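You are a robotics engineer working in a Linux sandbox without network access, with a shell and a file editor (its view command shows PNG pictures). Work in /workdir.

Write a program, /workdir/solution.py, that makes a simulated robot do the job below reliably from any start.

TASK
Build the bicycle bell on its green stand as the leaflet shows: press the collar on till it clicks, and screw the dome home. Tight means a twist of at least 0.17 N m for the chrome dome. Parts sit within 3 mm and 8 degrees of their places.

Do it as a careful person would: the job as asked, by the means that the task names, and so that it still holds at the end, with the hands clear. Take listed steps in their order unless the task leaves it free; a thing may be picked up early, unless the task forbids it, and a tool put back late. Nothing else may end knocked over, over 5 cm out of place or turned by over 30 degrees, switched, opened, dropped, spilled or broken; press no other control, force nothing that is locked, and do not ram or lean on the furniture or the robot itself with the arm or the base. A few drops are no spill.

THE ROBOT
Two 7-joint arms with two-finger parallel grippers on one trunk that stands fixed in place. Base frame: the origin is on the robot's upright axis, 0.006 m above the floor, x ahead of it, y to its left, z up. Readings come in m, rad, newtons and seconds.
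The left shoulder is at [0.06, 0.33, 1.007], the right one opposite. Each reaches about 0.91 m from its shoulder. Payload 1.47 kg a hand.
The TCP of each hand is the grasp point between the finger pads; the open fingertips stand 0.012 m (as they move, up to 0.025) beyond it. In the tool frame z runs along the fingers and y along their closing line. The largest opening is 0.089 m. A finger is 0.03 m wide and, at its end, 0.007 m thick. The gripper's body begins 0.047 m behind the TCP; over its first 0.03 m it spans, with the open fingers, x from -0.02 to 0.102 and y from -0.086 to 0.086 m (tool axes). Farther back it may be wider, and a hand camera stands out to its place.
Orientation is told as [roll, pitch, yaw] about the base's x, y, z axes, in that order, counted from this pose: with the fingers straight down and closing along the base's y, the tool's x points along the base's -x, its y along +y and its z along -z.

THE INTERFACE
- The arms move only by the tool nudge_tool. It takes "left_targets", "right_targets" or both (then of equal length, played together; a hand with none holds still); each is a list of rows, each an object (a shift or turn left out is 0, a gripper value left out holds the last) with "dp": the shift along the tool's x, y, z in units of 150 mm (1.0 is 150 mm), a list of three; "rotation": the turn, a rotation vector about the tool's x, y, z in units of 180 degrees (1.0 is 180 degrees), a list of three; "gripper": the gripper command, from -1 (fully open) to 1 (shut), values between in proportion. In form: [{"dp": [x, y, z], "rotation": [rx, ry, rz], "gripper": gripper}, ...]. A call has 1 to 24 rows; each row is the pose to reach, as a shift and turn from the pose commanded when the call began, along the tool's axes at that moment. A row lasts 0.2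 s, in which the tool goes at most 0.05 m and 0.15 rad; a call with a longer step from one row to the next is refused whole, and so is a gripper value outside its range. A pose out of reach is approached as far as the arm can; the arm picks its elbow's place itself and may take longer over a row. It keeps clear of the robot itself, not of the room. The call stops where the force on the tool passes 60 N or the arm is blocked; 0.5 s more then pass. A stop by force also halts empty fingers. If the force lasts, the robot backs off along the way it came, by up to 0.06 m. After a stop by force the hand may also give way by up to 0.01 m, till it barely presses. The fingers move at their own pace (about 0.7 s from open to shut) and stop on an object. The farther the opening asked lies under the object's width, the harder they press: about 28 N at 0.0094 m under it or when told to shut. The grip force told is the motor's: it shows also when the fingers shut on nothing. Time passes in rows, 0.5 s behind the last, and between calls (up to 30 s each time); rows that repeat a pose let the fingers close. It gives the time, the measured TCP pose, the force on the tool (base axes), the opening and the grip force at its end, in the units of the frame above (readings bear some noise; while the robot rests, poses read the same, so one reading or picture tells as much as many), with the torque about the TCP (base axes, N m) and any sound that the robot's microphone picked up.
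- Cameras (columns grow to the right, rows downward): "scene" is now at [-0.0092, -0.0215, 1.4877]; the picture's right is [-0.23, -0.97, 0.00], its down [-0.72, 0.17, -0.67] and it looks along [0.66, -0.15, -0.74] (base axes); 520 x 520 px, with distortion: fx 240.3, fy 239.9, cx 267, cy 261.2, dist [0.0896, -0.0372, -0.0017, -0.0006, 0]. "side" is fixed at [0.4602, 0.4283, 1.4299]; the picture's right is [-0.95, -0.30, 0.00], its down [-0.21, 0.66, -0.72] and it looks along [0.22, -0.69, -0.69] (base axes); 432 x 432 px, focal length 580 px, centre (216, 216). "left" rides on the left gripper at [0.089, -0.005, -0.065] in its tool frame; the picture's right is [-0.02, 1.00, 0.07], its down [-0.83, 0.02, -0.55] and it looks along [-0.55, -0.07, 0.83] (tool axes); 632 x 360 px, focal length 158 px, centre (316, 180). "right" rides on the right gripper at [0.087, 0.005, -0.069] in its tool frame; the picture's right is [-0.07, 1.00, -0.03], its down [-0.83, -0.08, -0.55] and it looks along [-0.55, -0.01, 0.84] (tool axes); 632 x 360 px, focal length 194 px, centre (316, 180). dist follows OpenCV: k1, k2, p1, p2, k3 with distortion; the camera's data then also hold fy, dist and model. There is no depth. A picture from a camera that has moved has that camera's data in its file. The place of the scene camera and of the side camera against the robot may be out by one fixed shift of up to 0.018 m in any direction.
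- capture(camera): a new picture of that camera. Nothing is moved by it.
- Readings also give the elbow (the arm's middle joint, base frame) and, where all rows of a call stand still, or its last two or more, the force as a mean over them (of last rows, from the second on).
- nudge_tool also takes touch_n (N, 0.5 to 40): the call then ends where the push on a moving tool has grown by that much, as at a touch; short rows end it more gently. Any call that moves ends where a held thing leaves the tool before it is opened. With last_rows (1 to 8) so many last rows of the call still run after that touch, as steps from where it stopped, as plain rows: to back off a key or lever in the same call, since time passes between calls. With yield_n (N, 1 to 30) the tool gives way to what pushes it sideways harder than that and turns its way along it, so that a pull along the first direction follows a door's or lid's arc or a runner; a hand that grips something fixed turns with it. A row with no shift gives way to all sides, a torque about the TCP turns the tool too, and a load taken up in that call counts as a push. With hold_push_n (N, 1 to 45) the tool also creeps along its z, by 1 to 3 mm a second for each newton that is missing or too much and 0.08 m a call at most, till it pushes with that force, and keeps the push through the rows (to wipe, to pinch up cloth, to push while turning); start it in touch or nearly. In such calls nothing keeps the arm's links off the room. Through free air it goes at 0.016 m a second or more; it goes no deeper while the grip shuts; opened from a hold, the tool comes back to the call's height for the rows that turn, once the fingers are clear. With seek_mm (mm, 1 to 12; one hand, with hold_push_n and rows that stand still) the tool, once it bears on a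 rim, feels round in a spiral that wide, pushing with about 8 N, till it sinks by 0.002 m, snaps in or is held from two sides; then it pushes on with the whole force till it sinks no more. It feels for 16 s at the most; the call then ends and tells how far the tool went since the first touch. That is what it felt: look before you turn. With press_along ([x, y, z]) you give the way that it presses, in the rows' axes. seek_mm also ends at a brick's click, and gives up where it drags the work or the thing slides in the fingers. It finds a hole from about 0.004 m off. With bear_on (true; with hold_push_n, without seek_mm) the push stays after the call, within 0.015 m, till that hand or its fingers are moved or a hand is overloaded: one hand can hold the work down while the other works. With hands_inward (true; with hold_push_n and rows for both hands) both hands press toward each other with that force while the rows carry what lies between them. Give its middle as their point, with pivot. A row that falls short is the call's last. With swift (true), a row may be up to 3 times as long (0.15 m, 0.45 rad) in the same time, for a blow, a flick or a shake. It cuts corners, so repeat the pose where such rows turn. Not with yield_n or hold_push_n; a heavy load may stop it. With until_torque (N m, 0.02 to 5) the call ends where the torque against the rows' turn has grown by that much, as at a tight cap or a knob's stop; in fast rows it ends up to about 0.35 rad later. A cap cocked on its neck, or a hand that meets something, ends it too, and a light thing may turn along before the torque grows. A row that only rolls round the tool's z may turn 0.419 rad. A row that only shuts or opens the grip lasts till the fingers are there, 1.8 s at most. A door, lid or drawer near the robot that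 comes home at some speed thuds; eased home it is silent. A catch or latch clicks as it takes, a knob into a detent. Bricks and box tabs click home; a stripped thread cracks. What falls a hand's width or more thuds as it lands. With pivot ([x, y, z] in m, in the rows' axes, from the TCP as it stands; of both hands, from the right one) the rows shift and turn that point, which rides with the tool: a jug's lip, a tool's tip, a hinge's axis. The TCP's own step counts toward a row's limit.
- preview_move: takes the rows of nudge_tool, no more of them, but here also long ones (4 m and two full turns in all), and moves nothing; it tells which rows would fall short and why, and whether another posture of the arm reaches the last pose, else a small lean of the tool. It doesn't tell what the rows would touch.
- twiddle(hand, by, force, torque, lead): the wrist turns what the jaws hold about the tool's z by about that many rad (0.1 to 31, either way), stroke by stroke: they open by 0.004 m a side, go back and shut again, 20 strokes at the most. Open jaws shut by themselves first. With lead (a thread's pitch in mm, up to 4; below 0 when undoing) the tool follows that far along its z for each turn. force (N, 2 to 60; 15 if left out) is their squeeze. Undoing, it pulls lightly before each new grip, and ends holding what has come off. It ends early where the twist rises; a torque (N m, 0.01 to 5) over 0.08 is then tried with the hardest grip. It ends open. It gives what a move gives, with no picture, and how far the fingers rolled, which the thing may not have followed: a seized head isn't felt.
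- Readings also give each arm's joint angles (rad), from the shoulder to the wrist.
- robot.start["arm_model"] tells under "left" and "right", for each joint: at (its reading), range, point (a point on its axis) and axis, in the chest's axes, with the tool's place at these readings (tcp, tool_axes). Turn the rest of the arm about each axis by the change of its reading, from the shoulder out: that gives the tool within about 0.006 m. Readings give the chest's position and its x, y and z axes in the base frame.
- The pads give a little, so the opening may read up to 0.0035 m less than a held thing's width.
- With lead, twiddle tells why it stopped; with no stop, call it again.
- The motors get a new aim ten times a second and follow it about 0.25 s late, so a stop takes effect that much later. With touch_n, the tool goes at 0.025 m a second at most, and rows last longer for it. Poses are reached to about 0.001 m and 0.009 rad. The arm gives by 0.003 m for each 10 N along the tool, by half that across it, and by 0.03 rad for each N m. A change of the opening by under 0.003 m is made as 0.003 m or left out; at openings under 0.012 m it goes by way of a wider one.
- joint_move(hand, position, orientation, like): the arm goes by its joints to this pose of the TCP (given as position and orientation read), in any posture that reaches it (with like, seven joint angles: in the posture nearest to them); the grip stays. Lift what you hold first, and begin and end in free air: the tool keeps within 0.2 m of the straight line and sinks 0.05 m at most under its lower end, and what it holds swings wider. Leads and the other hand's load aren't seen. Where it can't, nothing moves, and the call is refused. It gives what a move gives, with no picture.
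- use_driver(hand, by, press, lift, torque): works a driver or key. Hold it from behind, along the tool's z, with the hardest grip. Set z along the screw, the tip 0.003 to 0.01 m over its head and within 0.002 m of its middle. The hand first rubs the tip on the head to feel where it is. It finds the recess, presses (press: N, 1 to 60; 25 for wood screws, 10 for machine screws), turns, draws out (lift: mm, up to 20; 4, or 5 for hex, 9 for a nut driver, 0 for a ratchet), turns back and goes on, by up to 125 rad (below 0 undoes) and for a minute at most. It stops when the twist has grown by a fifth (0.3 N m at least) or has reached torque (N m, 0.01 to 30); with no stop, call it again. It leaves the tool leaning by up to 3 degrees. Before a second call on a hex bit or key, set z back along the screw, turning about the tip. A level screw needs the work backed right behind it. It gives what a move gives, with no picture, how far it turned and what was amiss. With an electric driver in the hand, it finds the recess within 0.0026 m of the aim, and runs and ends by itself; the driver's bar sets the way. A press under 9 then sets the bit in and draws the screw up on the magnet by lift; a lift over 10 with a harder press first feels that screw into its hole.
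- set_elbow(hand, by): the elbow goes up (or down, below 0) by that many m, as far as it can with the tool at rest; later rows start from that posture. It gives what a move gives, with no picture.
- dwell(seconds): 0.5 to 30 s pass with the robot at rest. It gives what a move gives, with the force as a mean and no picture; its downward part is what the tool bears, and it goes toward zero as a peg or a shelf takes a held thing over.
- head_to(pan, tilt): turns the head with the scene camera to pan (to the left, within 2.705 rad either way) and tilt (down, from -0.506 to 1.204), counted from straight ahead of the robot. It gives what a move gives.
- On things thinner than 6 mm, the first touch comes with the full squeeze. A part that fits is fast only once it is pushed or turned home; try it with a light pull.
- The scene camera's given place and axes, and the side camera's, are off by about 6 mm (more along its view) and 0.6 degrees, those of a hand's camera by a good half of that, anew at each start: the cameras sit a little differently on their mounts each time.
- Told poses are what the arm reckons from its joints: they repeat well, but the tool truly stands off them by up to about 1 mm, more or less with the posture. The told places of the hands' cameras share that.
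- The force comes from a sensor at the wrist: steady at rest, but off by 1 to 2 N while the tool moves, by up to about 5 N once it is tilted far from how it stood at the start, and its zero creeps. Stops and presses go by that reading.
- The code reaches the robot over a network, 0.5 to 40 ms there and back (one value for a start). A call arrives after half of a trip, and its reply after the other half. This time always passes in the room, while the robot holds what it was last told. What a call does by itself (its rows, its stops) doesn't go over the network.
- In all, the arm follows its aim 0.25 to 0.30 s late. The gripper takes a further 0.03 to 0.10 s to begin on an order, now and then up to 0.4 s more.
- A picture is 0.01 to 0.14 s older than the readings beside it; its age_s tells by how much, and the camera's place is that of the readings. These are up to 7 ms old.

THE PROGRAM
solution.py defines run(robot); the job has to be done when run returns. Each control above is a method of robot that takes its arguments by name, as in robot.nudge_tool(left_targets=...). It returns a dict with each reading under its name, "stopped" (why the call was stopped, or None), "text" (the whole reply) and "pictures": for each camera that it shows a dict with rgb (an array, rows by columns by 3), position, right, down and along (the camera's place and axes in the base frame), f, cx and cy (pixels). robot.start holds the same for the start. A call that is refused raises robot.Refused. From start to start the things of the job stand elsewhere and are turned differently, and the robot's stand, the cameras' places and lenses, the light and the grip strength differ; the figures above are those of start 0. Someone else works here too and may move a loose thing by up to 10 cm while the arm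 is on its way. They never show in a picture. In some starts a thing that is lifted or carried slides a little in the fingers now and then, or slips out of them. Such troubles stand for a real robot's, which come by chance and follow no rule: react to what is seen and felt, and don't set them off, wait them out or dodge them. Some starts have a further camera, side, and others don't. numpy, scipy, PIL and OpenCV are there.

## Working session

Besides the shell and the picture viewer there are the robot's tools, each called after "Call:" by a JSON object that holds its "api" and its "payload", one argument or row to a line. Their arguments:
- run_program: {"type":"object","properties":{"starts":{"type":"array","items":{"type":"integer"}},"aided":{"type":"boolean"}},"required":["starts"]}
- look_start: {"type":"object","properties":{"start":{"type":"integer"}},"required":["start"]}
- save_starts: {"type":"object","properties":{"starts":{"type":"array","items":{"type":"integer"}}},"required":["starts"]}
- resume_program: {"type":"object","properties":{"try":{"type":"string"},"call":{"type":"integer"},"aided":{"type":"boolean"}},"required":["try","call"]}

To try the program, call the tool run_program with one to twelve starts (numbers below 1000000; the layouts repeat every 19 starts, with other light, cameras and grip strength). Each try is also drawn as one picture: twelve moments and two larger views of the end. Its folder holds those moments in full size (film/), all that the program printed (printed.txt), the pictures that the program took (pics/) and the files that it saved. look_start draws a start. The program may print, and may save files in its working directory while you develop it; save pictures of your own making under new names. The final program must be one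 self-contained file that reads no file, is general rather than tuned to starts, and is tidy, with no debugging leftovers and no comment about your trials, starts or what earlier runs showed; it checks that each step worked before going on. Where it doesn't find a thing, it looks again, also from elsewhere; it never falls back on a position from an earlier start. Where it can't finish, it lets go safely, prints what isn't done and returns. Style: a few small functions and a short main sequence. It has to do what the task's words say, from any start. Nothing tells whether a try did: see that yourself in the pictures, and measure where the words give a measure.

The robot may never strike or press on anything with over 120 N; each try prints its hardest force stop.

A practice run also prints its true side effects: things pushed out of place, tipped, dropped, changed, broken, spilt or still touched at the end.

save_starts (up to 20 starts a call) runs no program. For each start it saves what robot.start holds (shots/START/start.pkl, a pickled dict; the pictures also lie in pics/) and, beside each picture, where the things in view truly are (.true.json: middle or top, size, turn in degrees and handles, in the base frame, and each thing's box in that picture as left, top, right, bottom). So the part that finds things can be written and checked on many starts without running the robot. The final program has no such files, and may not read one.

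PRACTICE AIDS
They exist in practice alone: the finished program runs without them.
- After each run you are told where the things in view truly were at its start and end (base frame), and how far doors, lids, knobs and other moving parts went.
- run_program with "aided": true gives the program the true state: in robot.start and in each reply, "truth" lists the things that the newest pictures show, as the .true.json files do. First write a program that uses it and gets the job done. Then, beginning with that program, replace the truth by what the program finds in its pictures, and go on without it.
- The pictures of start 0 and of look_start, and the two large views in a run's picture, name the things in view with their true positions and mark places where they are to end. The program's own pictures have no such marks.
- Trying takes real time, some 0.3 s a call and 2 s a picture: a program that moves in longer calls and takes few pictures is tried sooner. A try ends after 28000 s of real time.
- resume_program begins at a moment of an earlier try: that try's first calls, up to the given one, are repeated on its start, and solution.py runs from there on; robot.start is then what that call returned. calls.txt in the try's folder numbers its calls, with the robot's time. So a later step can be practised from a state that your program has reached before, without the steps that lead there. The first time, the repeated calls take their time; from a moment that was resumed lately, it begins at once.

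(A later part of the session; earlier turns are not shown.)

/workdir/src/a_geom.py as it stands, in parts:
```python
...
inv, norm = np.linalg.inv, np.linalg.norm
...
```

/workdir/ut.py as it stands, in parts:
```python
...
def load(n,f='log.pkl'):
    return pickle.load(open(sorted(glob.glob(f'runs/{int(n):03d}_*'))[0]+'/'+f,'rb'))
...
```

```bash
cd /workdir && cat > t_look.py <<'E'
import json,glob,numpy as np,cv2
def cams(d):
    out=[]
    for f in glob.glob(d+'/pics/*.json'):
        if 'true' in f: continue
        n,side=f.split('/')[-1][:-5].split('_'); 
        if side in('left','right'): out.append((int(n),side,json.load(open(f)),f[:-5]+'.png'))
    return sorted(out,key=lambda a:a[0])
def crop(j,f,P,half,n=300):
    eye=np.array(j['position']);R=np.array([j['right'],j['down'],j['along']]);P=np.array(P)
    z=(P-eye)/np.linalg.norm(P-eye);x=np.cross(z,[0,0,1.]);x/=np.linalg.norm(x);y=np.cross(z,x);g=np.linspace(-half,half,n)
    q=(P+g[None,:,None]*x+g[:,None,None]*y-eye)@R.T
    m=(q[...,:2]/q[...,2:]*j['f']+[j['cx'],j['cy']]).astype(np.float32)
    im=cv2.remap(cv2.imread(f),m,None,cv2.INTER_CUBIC); return (255*(im/255.)**.7).astype(np.uint8)
if __name__=='__main__':
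    rows=[]
    for s,P in ((126,(.657,-.084,.82)),(139,(.68,.029,.814)),(127,(.642,-.207,.832))):
        C=[c for c in cams(f'runs/067_start{s}') if np.linalg.norm(np.array(c[2]['position'])-P)<.15]
        print(s,[c[0] for c in C][-18:])
        ims=[]
        for c in C[-13:-9]+C[-1:]:
            im=crop(c[2],c[3],P,.04,260); cv2.putText(im,f'{s}:{c[0]}',(4,16),0,.5,(0,255,255),1); ims.append(im)
        rows.append(np.hstack(ims))
    cv2.imwrite('v/chk67.png',np.vstack(rows))
    print([(c[0],c[1][0]) for c in cams('runs/067_start116')][20:60])
E
python3 t_look.py
```

```text
126 [422, 437, 447, 450, 454, 472, 476, 479, 539, 553, 556, 560, 635, 638, 642, 727, 730, 735]
139 [492, 496, 516, 519, 523, 534, 539, 567, 586, 600, 603, 607, 680, 683, 687, 747, 750, 754]
127 [455, 458, 477, 480, 484, 487, 490, 499, 512, 529, 532, 535, 620, 623, 627, 695, 698, 701]
[(83, 'r'), (86, 'r'), (90, 'r'), (93, 'r'), (97, 'r'), (101, 'r'), (106, 'l'), (110, 'l'), (113, 'l'), (123, 'r'), (139, 'r'), (152, 'r'), (156, 'r'), (160, 'r'), (164, 'r'), (168, 'r'), (173, 'r'), (179, 'r'), (194, 'r'), (206, 'r'), (209, 'r'), (213, 'r'), (217, 'r'), (220, 'r'), (224, 'r'), (230, 'r'), (244, 'r'), (255, 'r'), (259, 'r'), (262, 'r'), (265, 'r'), (268, 'r'), (271, 'r'), (277, 'r'), (299, 'r'), (303, 'r'), (307, 'r'), (310, 'r'), (313, 'r'), (316, 'r')]
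```

View /workdir/v/chk67.png

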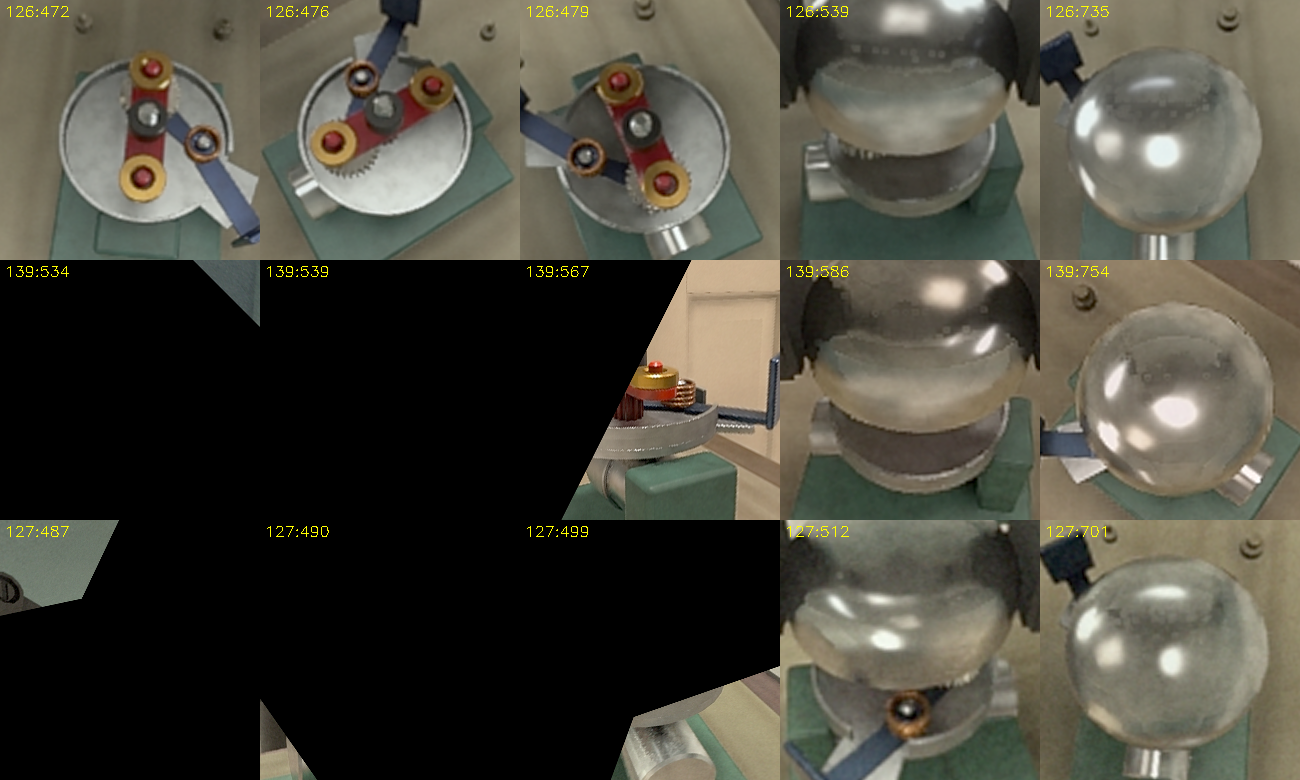

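```bash
cd /workdir && cmp solution.py old/final_v30.py && echo same && ls && cat t_look.py | head -60 && ls -d runs/* 2>/dev/null | tail -20
```

```text
same
dev_wrap.py
dv.py
dv_geom.py
e1.py
e2.py
e3.py
ed.py
fin.sh
fk.py
lg.sh
lib.py
m1.pkl
m1.py
m1b.pkl
m2.py
m3.py
mk.sh
mot.py
old
pics
reg.sh
rs.sh
runs
s_.py
shots
show.py
sl.py
solution.py
src
st.py
start0
t1.py
t10.py
t11.py
t12.py
t13.py
t14.py
t15.py
t16.py
t17.py
t18.py
t19.py
t2.py
t20.py
t21.py
t22.py
t23.py
t24.py
t25.py
t26.py
t27.py
t28.py
t29.py
t3.py
t30.py
t31.py
t32.py
t33.py
t34.py
t35.py
t4.py
t5.py
t6.py
t7.py
t8.py
t9.py
t_look.py
t_sweep.py
tab.py
tr.py
tt.py
tw.sh
ut.py
v
x1.py
x2.py
x3.py
x6.py
x7.py
import json,glob,numpy as np,cv2
def cams(d):
    out=[]
    for f in glob.glob(d+'/pics/*.json'):
        if 'true' in f: continue
        n,side=f.split('/')[-1][:-5].split('_'); 
        if side in('left','right'): out.append((int(n),side,json.load(open(f)),f[:-5]+'.png'))
    return sorted(out,key=lambda a:a[0])
def crop(j,f,P,half,n=300):
    eye=np.array(j['position']);R=np.array([j['right'],j['down'],j['along']]);P=np.array(P)
    z=(P-eye)/np.linalg.norm(P-eye);x=np.cross(z,[0,0,1.]);x/=np.linalg.norm(x);y=np.cross(z,x);g=np.linspace(-half,half,n)
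    q=(P+g[None,:,None]*x+g[:,None,None]*y-eye)@R.T
    m=(q[...,:2]/q[...,2:]*j['f']+[j['cx'],j['cy']]).astype(np.float32)
    im=cv2.remap(cv2.imread(f),m,None,cv2.INTER_CUBIC); return (255*(im/255.)**.7).astype(np.uint8)
if __name__=='__main__':
    rows=[]
    for s,P in ((126,(.657,-.084,.82)),(139,(.68,.029,.814)),(127,(.642,-.207,.832))):
        C=[c for c in cams(f'runs/067_start{s}') if np.linalg.norm(np.array(c[2]['position'])-P)<.15]
        print(s,[c[0] for c in C][-18:])
        ims=[]
        for c in C[-13:-9]+C[-1:]:
            im=crop(c[2],c[3],P,.04,260); cv2.putText(im,f'{s}:{c[0]}',(4,16),0,.5,(0,255,255),1); ims.append(im)
        rows.append(np.hstack(ims))
    cv2.imwrite('v/chk67.png',np.vstack(rows))
    print([(c[0],c[1][0]) for c in cams('runs/067_start116')][20:60])
runs/066_start109
runs/066_start110
runs/066_start111
runs/066_start112
runs/066_start113
runs/066_start114
runs/066_start115
runs/066_start120
runs/067_start116
runs/067_start117
runs/067_start118
runs/067_start119
runs/067_start121
runs/067_start122
runs/067_start123
runs/067_start124
runs/067_start125
runs/067_start126
runs/067_start127
runs/067_start139
```

```bash
cd /workdir && cat > t_look2.py <<'E'
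from t_look import *
rows=[]
for s,P,ns in ((139,(.68,.029,.814),(505,530)),(127,(.642,-.207,.832),(440,470))):
    C=[c for c in cams(f'runs/067_start{s}') if np.linalg.norm(np.array(c[2]['position'])-P)<.17 and ns[0]<=c[0]<=ns[1]]
    print(s,[(c[0],c[1]) for c in C])
    ims=[]
    for c in C[-5:]:
        im=crop(c[2],c[3],P,.04,280); cv2.putText(im,f'{s}:{c[0]}',(4,16),0,.5,(0,255,255),1); ims.append(im)
    while len(ims)<5: ims.append(np.zeros((280,280,3),np.uint8))
    rows.append(np.hstack(ims))
cv2.imwrite('v/chk67b.png',np.vstack(rows))
E
python3 t_look2.py; cat runs/067_start116/printed.txt | head -40; sed -n 255,305p runs/067_start116/calls.txt | cut -c1-220
```

```text
139 [(516, 'left'), (519, 'left'), (523, 'left')]
127 [(441, 'right'), (452, 'right'), (455, 'right'), (458, 'right')]
Trouble: the spinner slipped out of the fingers
Trouble: the spinner is not to be seen
Trouble: the spinner is not to be seen
Trouble: the spinner is not to be seen
Not done: spinner, ring, ring, collar, dome
255 500.7 s joint_move
256 502.7 s nudge_tool
257 506.8 s nudge_tool
258 507.8 s dwell
259 507.9 s capture
260 512.7 s nudge_tool
261 513.8 s dwell
262 513.8 s capture
263 519.4 s nudge_tool
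264 521.3 s nudge_tool
265 522.3 s dwell
266 522.4 s capture
267 524.8 s nudge_tool
268 525.8 s dwell
269 525.8 s capture
270 530.7 s nudge_tool
271 531.7 s dwell
272 531.8 s capture
273 535.8 s nudge_tool
274 536.8 s dwell
275 536.9 s capture
276 538.9 s nudge_tool
277 539.9 s dwell
278 539.9 s capture
279 547.5 s nudge_tool
280 548.5 s dwell
281 548.6 s capture
282 553.4 s nudge_tool
283 554.5 s dwell
284 554.5 s capture
285 557.1 s nudge_tool
286 558.2 s dwell
287 558.2 s capture
288 563.0 s nudge_tool
289 564.1 s dwell
290 564.1 s capture
291 566.7 s nudge_tool
292 567.8 s dwell
293 567.8 s capture
294 572.7 s nudge_tool
295 573.7 s dwell
296 573.7 s capture
297 585.9 s nudge_tool
298 587.0 s dwell
299 587.0 s capture
300 591.9 s nudge_tool
301 592.9 s dwell
302 592.9 s capture
303 598.8 s nudge_tool
304 601.9 s nudge_tool
305 603.0 s dwell
```

View /workdir/v/chk67b.png

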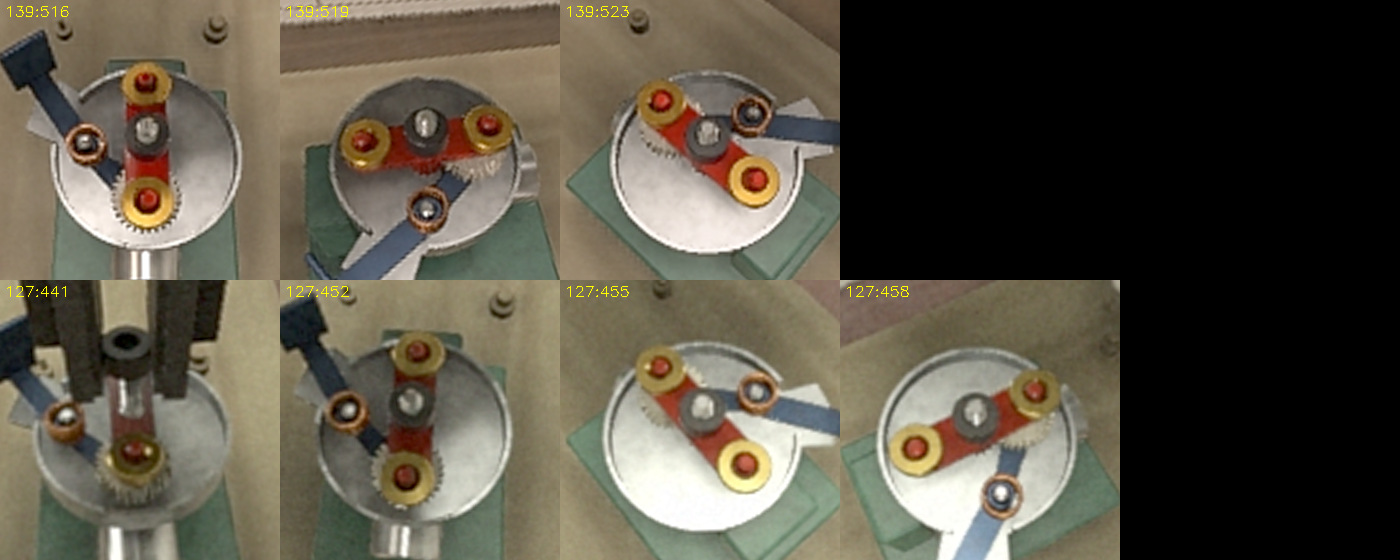

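```bash
cd /workdir && ls runs/067_start116 runs/067_start116/film; sed -n 170,256p runs/067_start116/calls.txt | cut -c1-120 | paste - - - ; python3 - <<'E'
from t_look import *
for c in cams('runs/067_start116'):
    if 170<=c[0]<=262: print(c[0],c[1],np.round(c[2]['position'],3))
E
```

```text
runs/067_start116:
calls.txt
film
film.png
pics
printed.txt
solution.py

runs/067_start116/film:
00_0s.png
01_39s.png
02_79s.png
03_123s.png
04_198s.png
05_277s.png
06_347s.png
07_488s.png
08_690s.png
09_864s.png
10_1012s.png
11_1191s.png
170 347.2 s nudge_tool	171 348.3 s dwell	172 348.3 s capture
173 353.2 s nudge_tool	174 354.2 s dwell	175 354.2 s capture
176 359.8 s nudge_tool	177 362.4 s nudge_tool	178 363.4 s dwell
179 363.4 s capture	180 366.5 s nudge_tool	181 367.6 s dwell
182 367.6 s capture	183 371.7 s nudge_tool	184 372.7 s dwell
185 372.7 s capture	186 378.4 s nudge_tool	187 379.2 s nudge_tool
188 380.2 s dwell	189 380.2 s capture	190 383.1 s preview_move
191 385.2 s nudge_tool	192 386.8 s nudge_tool	193 387.8 s dwell
194 387.8 s capture	195 392.3 s nudge_tool	196 394.6 s nudge_tool
197 396.6 s nudge_tool	198 398.2 s nudge_tool	199 399.7 s nudge_tool
200 401.3 s nudge_tool	201 402.9 s nudge_tool	202 405.0 s nudge_tool
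203 407.0 s nudge_tool	204 411.3 s nudge_tool	205 413.0 s nudge_tool
206 414.1 s dwell	207 414.1 s capture	208 415.4 s nudge_tool
209 416.7 s nudge_tool	210 418.7 s nudge_tool	211 420.7 s nudge_tool
212 422.2 s nudge_tool	213 424.4 s nudge_tool	214 425.8 s nudge_tool
215 427.8 s nudge_tool	216 429.4 s nudge_tool	217 430.5 s dwell
218 430.5 s capture	219 435.4 s nudge_tool	220 436.4 s dwell
221 436.4 s capture	222 439.9 s nudge_tool	223 440.9 s dwell
224 441.0 s capture	225 444.4 s nudge_tool	226 445.4 s dwell
227 445.5 s capture	228 449.1 s nudge_tool	229 450.1 s dwell
230 450.2 s capture	231 455.0 s nudge_tool	232 456.0 s dwell
233 456.1 s capture	234 458.0 s preview_move	235 459.8 s nudge_tool
236 463.0 s nudge_tool	237 464.0 s dwell	238 464.1 s capture
239 468.5 s nudge_tool	240 470.9 s nudge_tool	241 472.9 s nudge_tool
242 474.4 s nudge_tool	243 476.0 s nudge_tool	244 477.7 s nudge_tool
245 479.3 s nudge_tool	246 481.1 s nudge_tool	247 483.0 s nudge_tool
248 487.9 s nudge_tool	249 489.0 s dwell	250 490.0 s dwell
251 491.4 s nudge_tool	252 492.2 s joint_move	253 497.6 s nudge_tool
254 498.6 s nudge_tool	255 500.7 s joint_move	256 502.7 s nudge_tool
173 right [ 0.651 -0.106  0.876]
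179 right [ 0.756 -0.161  0.888]
194 right [ 0.703 -0.212  0.926]
206 right [ 0.658 -0.209  0.931]
209 right [ 0.607 -0.161  0.93 ]
213 right [ 0.601 -0.23   0.93 ]
217 right [ 0.596 -0.152  0.875]
220 right [ 0.651 -0.125  0.876]
224 right [ 0.603 -0.042  0.878]
230 right [ 0.588 -0.04   0.888]
244 right [ 0.631 -0.132  0.926]
255 right [ 0.64  -0.175  0.93 ]
259 right [ 0.664 -0.242  0.928]
262 right [ 0.613 -0.244  0.929]
```

```bash
cd /workdir; wc -l src/*.py; grep -n "^def \|^class \|    def " solution.py | wc -l
```

```text
  161 src/a_geom.py
  160 src/b_kit.py
  123 src/c_vision.py
  177 src/d_hand.py
  198 src/e_bench.py
  383 src/f_find.py
  312 src/g_grasp.py
  415 src/h_build.py
 1929 total
209
```

```bash
cd /workdir && ls runs/067_start116/pics | grep png | tr '\n' ' '; python3 - <<'E'
from t_look import *
C=[c for c in cams('runs/067_start116') if 255<=c[0]<=315]
for c in C: print(c[0],c[1],np.round(c[2]['position'],3))
ims=[]
for c in C[-9:]:
    im=cv2.imread(c[3]); im=cv2.resize(im,(474,270)); cv2.putText(im,f'{c[0]}{c[1][0]}',(4,16),0,.6,(0,255,255),2); ims.append(im)
while len(ims)%3: ims.append(np.zeros_like(ims[0]))
cv2.imwrite('v/f116.png',np.vstack([np.hstack(ims[i:i+3]) for i in range(0,len(ims),3)]))
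E
```

```text
000_left.png 000_right.png 000_scene.png 000_side.png 008_left.png 011_left.png 017_right.png 020_right.png 030_left.png 034_left.png 038_left.png 041_left.png 045_left.png 049_left.png 052_left.png 058_right.png 061_right.png 065_right.png 068_right.png 072_right.png 075_right.png 079_right.png 083_right.png 086_right.png 090_right.png 093_right.png 097_right.png 101_right.png 106_left.png 110_left.png 113_left.png 123_right.png 139_right.png 152_right.png 156_right.png 160_right.png 164_right.png 168_right.png 173_right.png 179_right.png 194_right.png 206_right.png 209_right.png 213_right.png 217_right.png 220_right.png 224_right.png 230_right.png 244_right.png 255_right.png 259_right.png 262_right.png 265_right.png 268_right.png 271_right.png 277_right.png 299_right.png 303_right.png 307_right.png 310_right.png 313_right.png 316_right.png 319_right.png 323_right.png 326_right.png 329_right.png 332_right.png 335_right.png 338_right.png 342_right.png 345_right.png 349_right.png 352_right.png 356_right.png 359_right.png 362_right.png 365_right.png 368_right.png 371_right.png 375_right.png 378_right.png 381_right.png 384_right.png 387_right.png 390_right.png 394_right.png 397_right.png 400_right.png 403_right.png 414_right.png 417_right.png 421_right.png 424_right.png 427_right.png 430_right.png 433_right.png 437_right.png 440_right.png 443_right.png 446_right.png 449_right.png 452_right.png 455_right.png 459_right.png 463_right.png 466_right.png 469_right.png 472_right.png 475_right.png 479_right.png 482_right.png 485_right.png 488_right.png 491_right.png 494_right.png 497_right.png 501_right.png 504_right.png 507_right.png 510_right.png 513_right.png 516_right.png 527_right.png 530_right.png 534_right.png 537_right.png 540_right.png 543_right.png 546_right.png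 549_right.png 553_right.png 556_right.png 559_right.png 562_right.png 565_right.png 568_right.png 571_right.png 575_right.png 578_right.png 582_right.png 585_right.png 588_right.png 591_right.png 594_right.png 597_right.png 600_right.png 603_right.png 606_right.png 609_right.png 613_right.png 616_right.png 619_right.png 622_right.png 625_right.png 628_right.png 255 right [ 0.64  -0.175  0.93 ]
259 right [ 0.664 -0.242  0.928]
262 right [ 0.613 -0.244  0.929]
265 right [ 0.67  -0.082  0.868]
268 right [ 0.736 -0.059  0.877]
271 right [0.698 0.001 0.876]
277 right [0.776 0.002 0.89 ]
299 right [ 0.666 -0.228  0.935]
303 right [ 0.641 -0.163  0.933]
307 right [ 0.616 -0.233  0.934]
310 right [ 0.614 -0.238  0.95 ]
313 right [ 0.682 -0.195  0.951]
```

View /workdir/runs/067_start116/film.png

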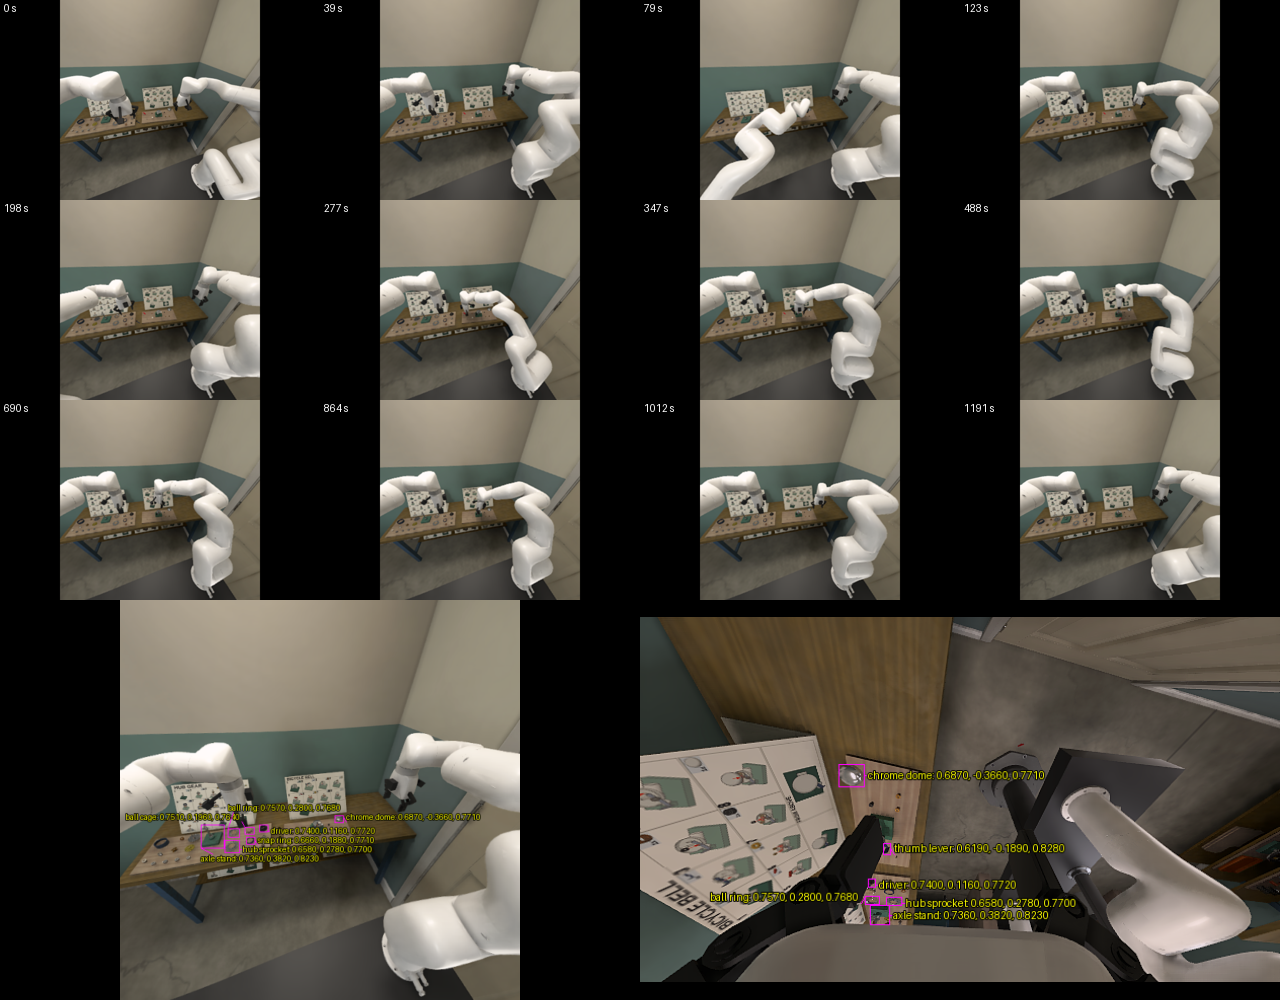

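```bash
cd /workdir && cat src/d_hand.py
```

```text
# ---------------------------------------------------------------- the hands

FULL_STRETCH, OPEN = 647.0, 89.0
ELBOW_UP = [0.0, 0.0, 0.0, 1.77, 0.0, 1.37, 1.57]


def above(pose, height):
    """A tool pose raised within the plane of its pads."""
    return shift(*height * unit(UP - pose[2, 1] * pose[:3, 1])) @ pose


class Hand:
    def __init__(self, robot, side):
        self.robot, self.side = robot, side
        start = robot.start
        self.shoulder = 1000 * (np.array(start["chest position"]) + start["arm_model"][side]["point"][0])
        self.arm_error = np.zeros(3)
        self.read(start)
        self.told_mount = inv(self.pose) @ camera_pose(start["pictures"][side])
        self.mount_error = np.zeros(6)
        self.home = self.backdrops = self.bell = self.load = None
        self.width, self.grip, self.free_force = 0.0, np.eye(4), self.force

    @property
    def mount(self):
        return self.told_mount @ nudge(self.mount_error)

    def set_errors(self, mount_error, arm_error):
        self.mount_error, self.arm_error = mount_error, arm_error
        self.read(self.reply)

    def read(self, reply):
        self.reply = reply
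        self.pose = shift(*1000 * np.array(reply[self.side + "_position"]) + self.arm_error)
        self.pose[:3, :3] = Rotation.from_euler("xyz", reply[self.side + "_orientation"]).as_matrix() @ DOWN[:3, :3]
        self.opening = 1000 * reply[self.side + "_opening"]
        self.force = np.array(reply[self.side + "_force"])
        self.torque = np.array(reply[self.side + "_torque"])
        return reply

    def twist(self, point):
        """The torque on the tool (N m) about the upright axis through a point."""
        return self.torque[2] + np.cross(at(self.pose) - point, self.force)[2] / 1000

    def down(self):
        """The way straight down, in the tool's axes."""
        return list(-self.pose[2, :3])

    def wound_up(self):
        """Tells whether the wrist has flipped over, which leaves it little play."""
        return self.reply[self.side + "_joint angles"][5] < 0

    def unfold(self):
        """Goes home by the joints, into the posture with the elbow up."""
        angles = Rotation.from_matrix((self.home @ DOWN)[:3, :3]).as_euler("xyz")
        self.read(self.robot.joint_move(hand=self.side, position=list(at(self.home) / 1000),
                                        orientation=list(angles), like=ELBOW_UP))

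    def wrist(self, pose):
        """How far the wrist is from the shoulder at this pose, and how far the hand is rolled."""
        flange = apply(pose, (0, 0, -247)) - self.shoulder
        forearm = flange - 300 * UP
        outward = unit(forearm - (forearm @ pose[:3, 2]) * pose[:3, 2])
        return norm(flange - 76 * outward), np.arctan2(-outward @ pose[:3, 1], outward @ pose[:3, 0])

    def reaches(self, pose, spare=0.0):
        stretch, roll = self.wrist(pose)
        return 290 < stretch < FULL_STRETCH - spare and abs(roll) < 2.7 - spare / 100

    def raised(self, pose, height):
        """The pose lifted to at least this height, and drawn in as far as the reach asks."""
        pose = shift(z=max(0, height - at(pose)[2])) @ pose
        inward = unit((self.shoulder - at(pose)) * (1, 1, 0))
        return shift(*1.2 * inward * max(0, self.wrist(pose)[0] - FULL_STRETCH)) @ pose

    def line(self, start, end, step=30.0):
        """Poses along the straight way, rolling the way round that the wrist allows."""
        change = inv(start) @ end
        roll = np.arctan2(change[1, 0] - change[0, 1], change[0, 0] + change[1, 1])
        roll += 2 * np.pi * round((self.wrist(end)[1] - self.wrist(start)[1] - roll) / (2 * np.pi))
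        swing = turn_of(change @ turn(z=-roll))
        count = int(max(norm(at(change)) / step, (norm(swing) + abs(roll)) / 0.135)) + 1
        return [start @ shift(*at(change) * s) @ turn(*swing * s) @ turn(z=roll * s)
                for s in np.arange(1, count + 1) / count]

    def targets(self, origin, poses, **grip):
        rows, twist = [], np.zeros(3)
        for step in inv(origin) @ poses:
            short = turn_of(step)
            twist = min(short, short - 2 * np.pi * unit(short), key=lambda way: norm(way - twist))
            rows.append({"dp": list(at(step) / 150), "rotation": list(twist / np.pi), **grip})
        return {self.side + "_targets": rows}

    def can_follow(self, *stations):
        """Asks the robot whether the arm would get through these poses."""
        legs = [self.line(start, end, 50) for start, end in itertools.pairwise((self.pose, *stations))]
        stride = 1 + sum(map(len, legs)) // (24 - len(legs))
        poses = [pose for leg in legs for pose in leg[::-stride][::-1]]
        return "fall short" not in self.robot.preview_move(**self.targets(self.pose, poses))["text"]

    def play(self, poses, opening=None, **options):
        """Runs through the poses; tells whether it did so without a stop."""
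        grip = {} if opening is None else {"gripper": float(np.clip(1 - 2 * opening / OPEN, -1, 1))}
        origin = self.pose
        for first in range(0, len(poses), 24):
            batch = poses[first:first + 24]
            self.read(self.robot.nudge_tool(**self.targets(origin, batch, **grip), **options))
            origin = batch[-1]
            if self.load and ("left the tool" in str(self.reply["stopped"]) or self.opening < 0.4 * self.width):
                self.load.lost = True
                raise Trouble(f"the {self.unload().name} slipped out of the fingers")
            if self.reply["stopped"] or norm(at(self.pose) - at(origin)) > 15:
                return False
        return True

    def glide(self, *stations, step=30.0):
        """Goes through free air by way of these poses, and comes to rest."""
        legs = [self.line(start, end, step) + [end] * 2 for start, end in itertools.pairwise((self.pose, *stations))
                if not np.allclose(start, end)]
        if not self.play(sum(legs, []) + [stations[-1]]):
            raise Trouble(f"the {self.side} hand did not get through ({self.reply['stopped'] or 'out of reach'})")

    def feel(self, pose, force=4.0):
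        """Creeps to the pose; tells whether it got there without touching anything."""
        way = at(pose) - at(self.pose)
        shares = np.linspace(1, 0, int(norm(way) / 0.8) + 2)[1:]
        return self.play([shift(*-way * share) @ pose for share in shares] + [pose], touch_n=force)

    def lower(self, pose, heights):
        """Creeps down in stages, until the same touch is felt twice. Gives the height that is left."""
        for height in heights:
            if not any(self.feel(above(pose, height)) for _ in range(2)):
                break
        return at(self.pose)[2] - at(pose)[2]

    def press(self, force, **options):
        """Pushes straight down with this force."""
        self.play([self.pose] * 10, self.opening, hold_push_n=force, press_along=self.down(), **options)

    def relief(self):
        """The shift that eases the sideways push on the tool."""
        return shift(*0.2 * (self.force - self.free_force)[:2])

    def bear_down(self, force):
        """Keeps pushing straight down. A slanted hand also pushes sideways, so it gives way as the push grows."""
        for share in (0.3, 0.6, 0.8, 1, 1, 1, 1):
            self.play([self.relief() @ self.pose] * 6, hold_push_n=share * force, press_along=self.down())
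            say('  sideways', self.force - self.free_force, at(self.pose))  #dev
        self.press(force, bear_on=True)

    def set_jaws(self, opening):
        if abs(opening - self.opening) > 0.5:
            self.play([self.pose] * 4, opening)

    def close_on(self, width):
        self.set_jaws(0)
        say(' closed', self.opening, width, self.force)  #dev
        if abs(self.opening - width) > 2 + 0.06 * width or self.opening < 0.4 * width:
            raise Trouble(f"the jaws closed to {self.opening:.0f} mm on a part of {width:.0f} mm")

    def unload(self):
        part, self.load = self.load, None
        part.pose = self.pose @ self.grip
        return part

    def rest(self):
        self.read(self.robot.dwell(seconds=0.5))

    def tare(self):
        self.rest()
        self.free_force = self.force

    def look(self):
        self.tare()
        return View(self.robot.capture(camera=self.side)["pictures"][self.side], self)
```

```bash
cd /workdir && cat src/e_bench.py
```

```text
# ---------------------------------------------------------------- the bench

CLEAR, PROUD = 10.0, 4.5


class Ground:
    """The heights of the table, the boards and the bell, where a part may lie."""

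    def __init__(self, bench):
        self.origin = bench.board_pose @ shift(-320, -150, -bench.size * BOARD_THICKNESS)
        self.points = apply(self.origin, plane((0, 740, 2), (0, 270, 2), 0))
        flat, far = self.points.reshape(-1, 3), 1e7
        supports = bench.things()[1:3] + [(part.shape, part.pose) for part in bench.parts[:3] if part.fitted]
        flat[:, 2] += far * np.max([shape.exits(apply(inv(pose), flat), far * UP) for shape, pose in supports], 0)

    def under(self, points):
        columns, rows, _ = np.moveaxis(apply(inv(self.origin), points) / 2, -1, 0).round().astype(int)
        return self.points[rows.clip(0, len(self.points) - 1), columns.clip(0, len(self.points[0]) - 1), 2]


class Bench:
    """What is known of the work place, and the ways of the hands through it."""

    def __init__(self, robot):
        self.robot, self.clarity = robot, 1.0
        self.hands = [Hand(robot, side) for side in ("left", "right")]
        # Until the stand is found, the search is aimed at arm's length ahead of the hands, at table height.
        between_hands = np.mean([at(hand.pose)[1] for hand in self.hands])
        self.set_kit(shift(690, between_hands, 755) @ turn(z=-np.pi / 2), 1.0)

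    def set_kit(self, pose, size):
        self.pose, self.board_pose, self.size = pose, pose, size
        self.stand, self.parts = stand_shape(size), kit_parts(size)
        self.set_next_edge(-250)
        for hand, side in zip(self.hands, (1, -1)):
            hand.home = shift(*apply(pose, (-320 * side, -150, 305))) @ turn(z=-side * np.pi / 2) @ DOWN

    def set_next_edge(self, edge):
        self.next_edge = edge
        self.boards, self.surroundings = boards_shape(self.size, edge), surroundings_shape(self.size, edge)
        self.ground = Ground(self)

    def seat(self, part):
        """Where the part belongs; the rings' pins turn with the spinner."""
        spinner = self.parts[3]
        if part.name == "ring" and self.on_pin(spinner):
            return spinner.pose @ inv(spinner.seat) @ part.seat
        return self.pose @ part.seat

    def on_pin(self, part, proud=PROUD, askew=180):
        """Tells whether the part is in its place, though maybe so much too high and so many degrees askew."""
        return not part.lost and any(
            norm(at(error)[:2]) < 1.8 and abs(at(error)[2]) < proud and lean(error) < 6.5 * DEG
            and (part.symmetry == ROUND or abs(heading(error)) <= askew * DEG)
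            for error in inv(self.seat(part)) @ part.pose @ part.twins)

    def seated(self, part):
        return self.on_pin(part, 2, 5)

    def astray(self, part):
        """Tells whether the part has fallen into the bell."""
        x, y, z = apply(inv(self.pose), part.middle()) / self.size
        return np.hypot(x, y) < 28 and z > FLOOR - 3 and not (part.fitted or self.on_pin(part))

    def other(self, hand):
        return self.hands[hand is self.hands[0]]

    def pegs(self, part):
        return [self.board_pose @ shift(*self.size * np.array(peg[1:4])) for peg in PEGS if peg[0] == part.name]

    def things(self, but=None):
        """Shapes and poses of the surroundings, the boards, the stand and the parts at rest."""
        away = [but] + [hand.load for hand in self.hands]
        if but and but.name == "spinner":
            away += [part for part in self.parts if part.name == "ring" and part.fitted]
        return [(self.surroundings, self.board_pose), (self.boards, self.board_pose), (self.stand, self.pose),
                *[(part.shape, part.pose) for part in self.parts if not part.lost and part not in away]]

    def room(self, hand, pose):
        """The room about a hand and its load, if it stood at this pose."""
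        other = self.other(hand)
        things = [*self.things(), (hand_shape(round(other.opening)), other.pose)]
        room = gap(hand_shape(round(hand.opening)), pose, things)
        return gap(hand.load.shape, pose @ hand.grip, self.things(), room) if hand.load else room

    def apart(self, hand, *poses):
        """Tells whether the hand can rise from these poses without coming near the other one, when that is parked."""
        shape, home = hand_shape(round(OPEN)), self.other(hand).home
        return all(gap(shape, hand.raised(pose, at(self.pose)[2] + height), [(shape, home)]) > CLEAR + 3
                   for pose in poses for height in (70, 130))

    def passable(self, hand, stations, room=CLEAR):
        return all(hand.reaches(pose, -4) and self.room(hand, pose) > room
                   for leg in itertools.pairwise(stations) for pose in hand.line(*leg, 12))

    def clear_over(self, hand, pose, height=0.0):
        """The lowest pose over this one that has room all round, and at least this height over the board."""
        lowest = max(at(pose)[2], at(self.pose)[2] + height)
        poses = [hand.raised(pose, z) for z in lowest + np.arange(0, 200, 5)]
        return next((pose for pose in poses if self.room(hand, pose) > CLEAR + 1), poses[-1])

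    def crossings(self, hand, start, end):
        """Ways between two clear poses. Those for a load keep it low, and beside the bell rather than over it."""
        way = at(end) - at(start)
        if hand.load and way[2] > 20:
            for short in (60, 85, 110):
                near = shift(*-way[:2] * min(1, short / (norm(way[:2]) + 1))) @ end
                yield [start, shift(z=-way[2]) @ near, near, end]
        yield [start, end]
        if hand.load:
            line = hand.line(start, end)
            halfway = line[len(line) // 2]
            for aside in (60, -60, 80):
                yield [start, shift(*(apply(self.pose, (0, aside, 0)) - at(halfway))[:2]) @ halfway, end]

    def route(self, hand, goal):
        """A free way: straight, or else up, across and down. None if there is none."""
        if not hand.load and self.passable(hand, [hand.pose, goal]):
            return [goal]
        leaving, arriving = (min(1, self.room(hand, pose) - 0.7) for pose in (hand.pose, goal))
        for height in (55, 70, 85, 105, 130, 160, 200, 260):
            start, end = (self.clear_over(hand, pose, height) for pose in (hand.pose, goal))
            if self.passable(hand, [hand.pose, start], leaving) and self.passable(hand, [end, goal], max(arriving, 0)):
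                for crossing in self.crossings(hand, start, end):
                    if self.passable(hand, crossing):
                        return crossing + [goal]
        return None

    def travel(self, hand, goal):
        if not (route := self.route(hand, goal)):
            raise Trouble(f"no way is free for the {hand.side} hand")
        hand.glide(*route, step=20 if hand.load else 30)

    def park(self, but=None):
        for hand in self.hands:
            if hand is not but and norm(at(hand.pose) - at(hand.home)) > 10:
                self.travel(hand, hand.home)

    def move(self, hand, goal):
        self.park(but=hand)
        self.travel(hand, goal)

    def set_jaws(self, hand, opening):
        """Sets empty jaws, after rising as far as they need for room."""
        sweep = [hand_shape(width) for width in {round(width) for width in np.linspace(opening, hand.opening, 8)}]
        for height in range(0, 150, 15):
            pose = hand.raised(hand.pose, at(hand.pose)[2] + height)
            if all(gap(shape, pose, self.things()) > 8 for shape in sweep):
                break
        if height:
            hand.glide(pose)
        hand.set_jaws(opening)

    def viewpoint(self, hand, target, distance, roll, pitch=0):
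        """The best pose with this roll from which the hand's camera sees the target, or None."""
        outward = turn(z=np.arctan2(*(target - hand.shoulder)[1::-1]))
        choices = itertools.product((0, 20, 45, 80, 130), (0, 12, 24, 36), (20, 35, 8))
        for farther, tilt, dip in sorted(choices, key=lambda c: c[0] + c[1] + abs(c[2] - 20)):
            sight = apply(turn(y=-dip * DEG), (0, 0, distance + farther))
            pose = (shift(*target) @ outward @ turn(y=-tilt * DEG) @ turn(z=roll + np.pi) @ turn(y=pitch * DEG)
                    @ DOWN @ shift(*-at(hand.mount) - sight))
            eye = apply(pose, at(hand.mount))
            hidden = (shape.hides(apply(inv(place), [target + 12 * UP]), apply(inv(place), eye))[0]
                      for shape, place in self.things()[:3] if norm((target - at(self.pose))[:2]) > 30)
            high = at(pose)[2] > at(self.pose)[2] + 42
            if high and hand.reaches(pose, 6) and self.room(hand, pose) > CLEAR + 3 and not any(hidden):
                return pose
        return None

    def look_from(self, hand, pose):
        """A list with the picture from this pose, or an empty one if there is no way to it."""
        self.park(but=hand)
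        if pose is None or not self.route(hand, pose):
            return []
        self.move(hand, pose)
        return [hand.look()]

    def inspect(self, target, distance=115, count=3, hands=None, pitch=0, least=1):
        """Pictures of a place from different sides."""
        hand = min(hands or self.hands, key=lambda hand: (not hand.load, norm(target - hand.shoulder)))
        self.park(but=hand)
        if not hand.load:
            self.set_jaws(hand, OPEN)
        poses = [self.viewpoint(hand, target, distance, roll, pitch) for roll in np.linspace(-2.3, 2.3, 11)]
        poses = [pose for pose in poses if pose is not None]
        sights = np.array([apply(pose, at(hand.mount)) - target for pose in poses]).reshape(-1, 3)
        costs, views = norm(sights, axis=1), []
        for _ in poses:
            best = np.argmin(costs + [6 * abs(hand.wrist(pose)[1] - hand.wrist(hand.pose)[1]) for pose in poses])
            views += self.look_from(hand, poses[best])
            costs += 200 * (0.6 - norm(unit(sights) - unit(sights[best]), axis=1)).clip(0)
            if len(views) == count:
                break
        if len(views) < least:
            raise Trouble("a place cannot be seen")
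        return views
```

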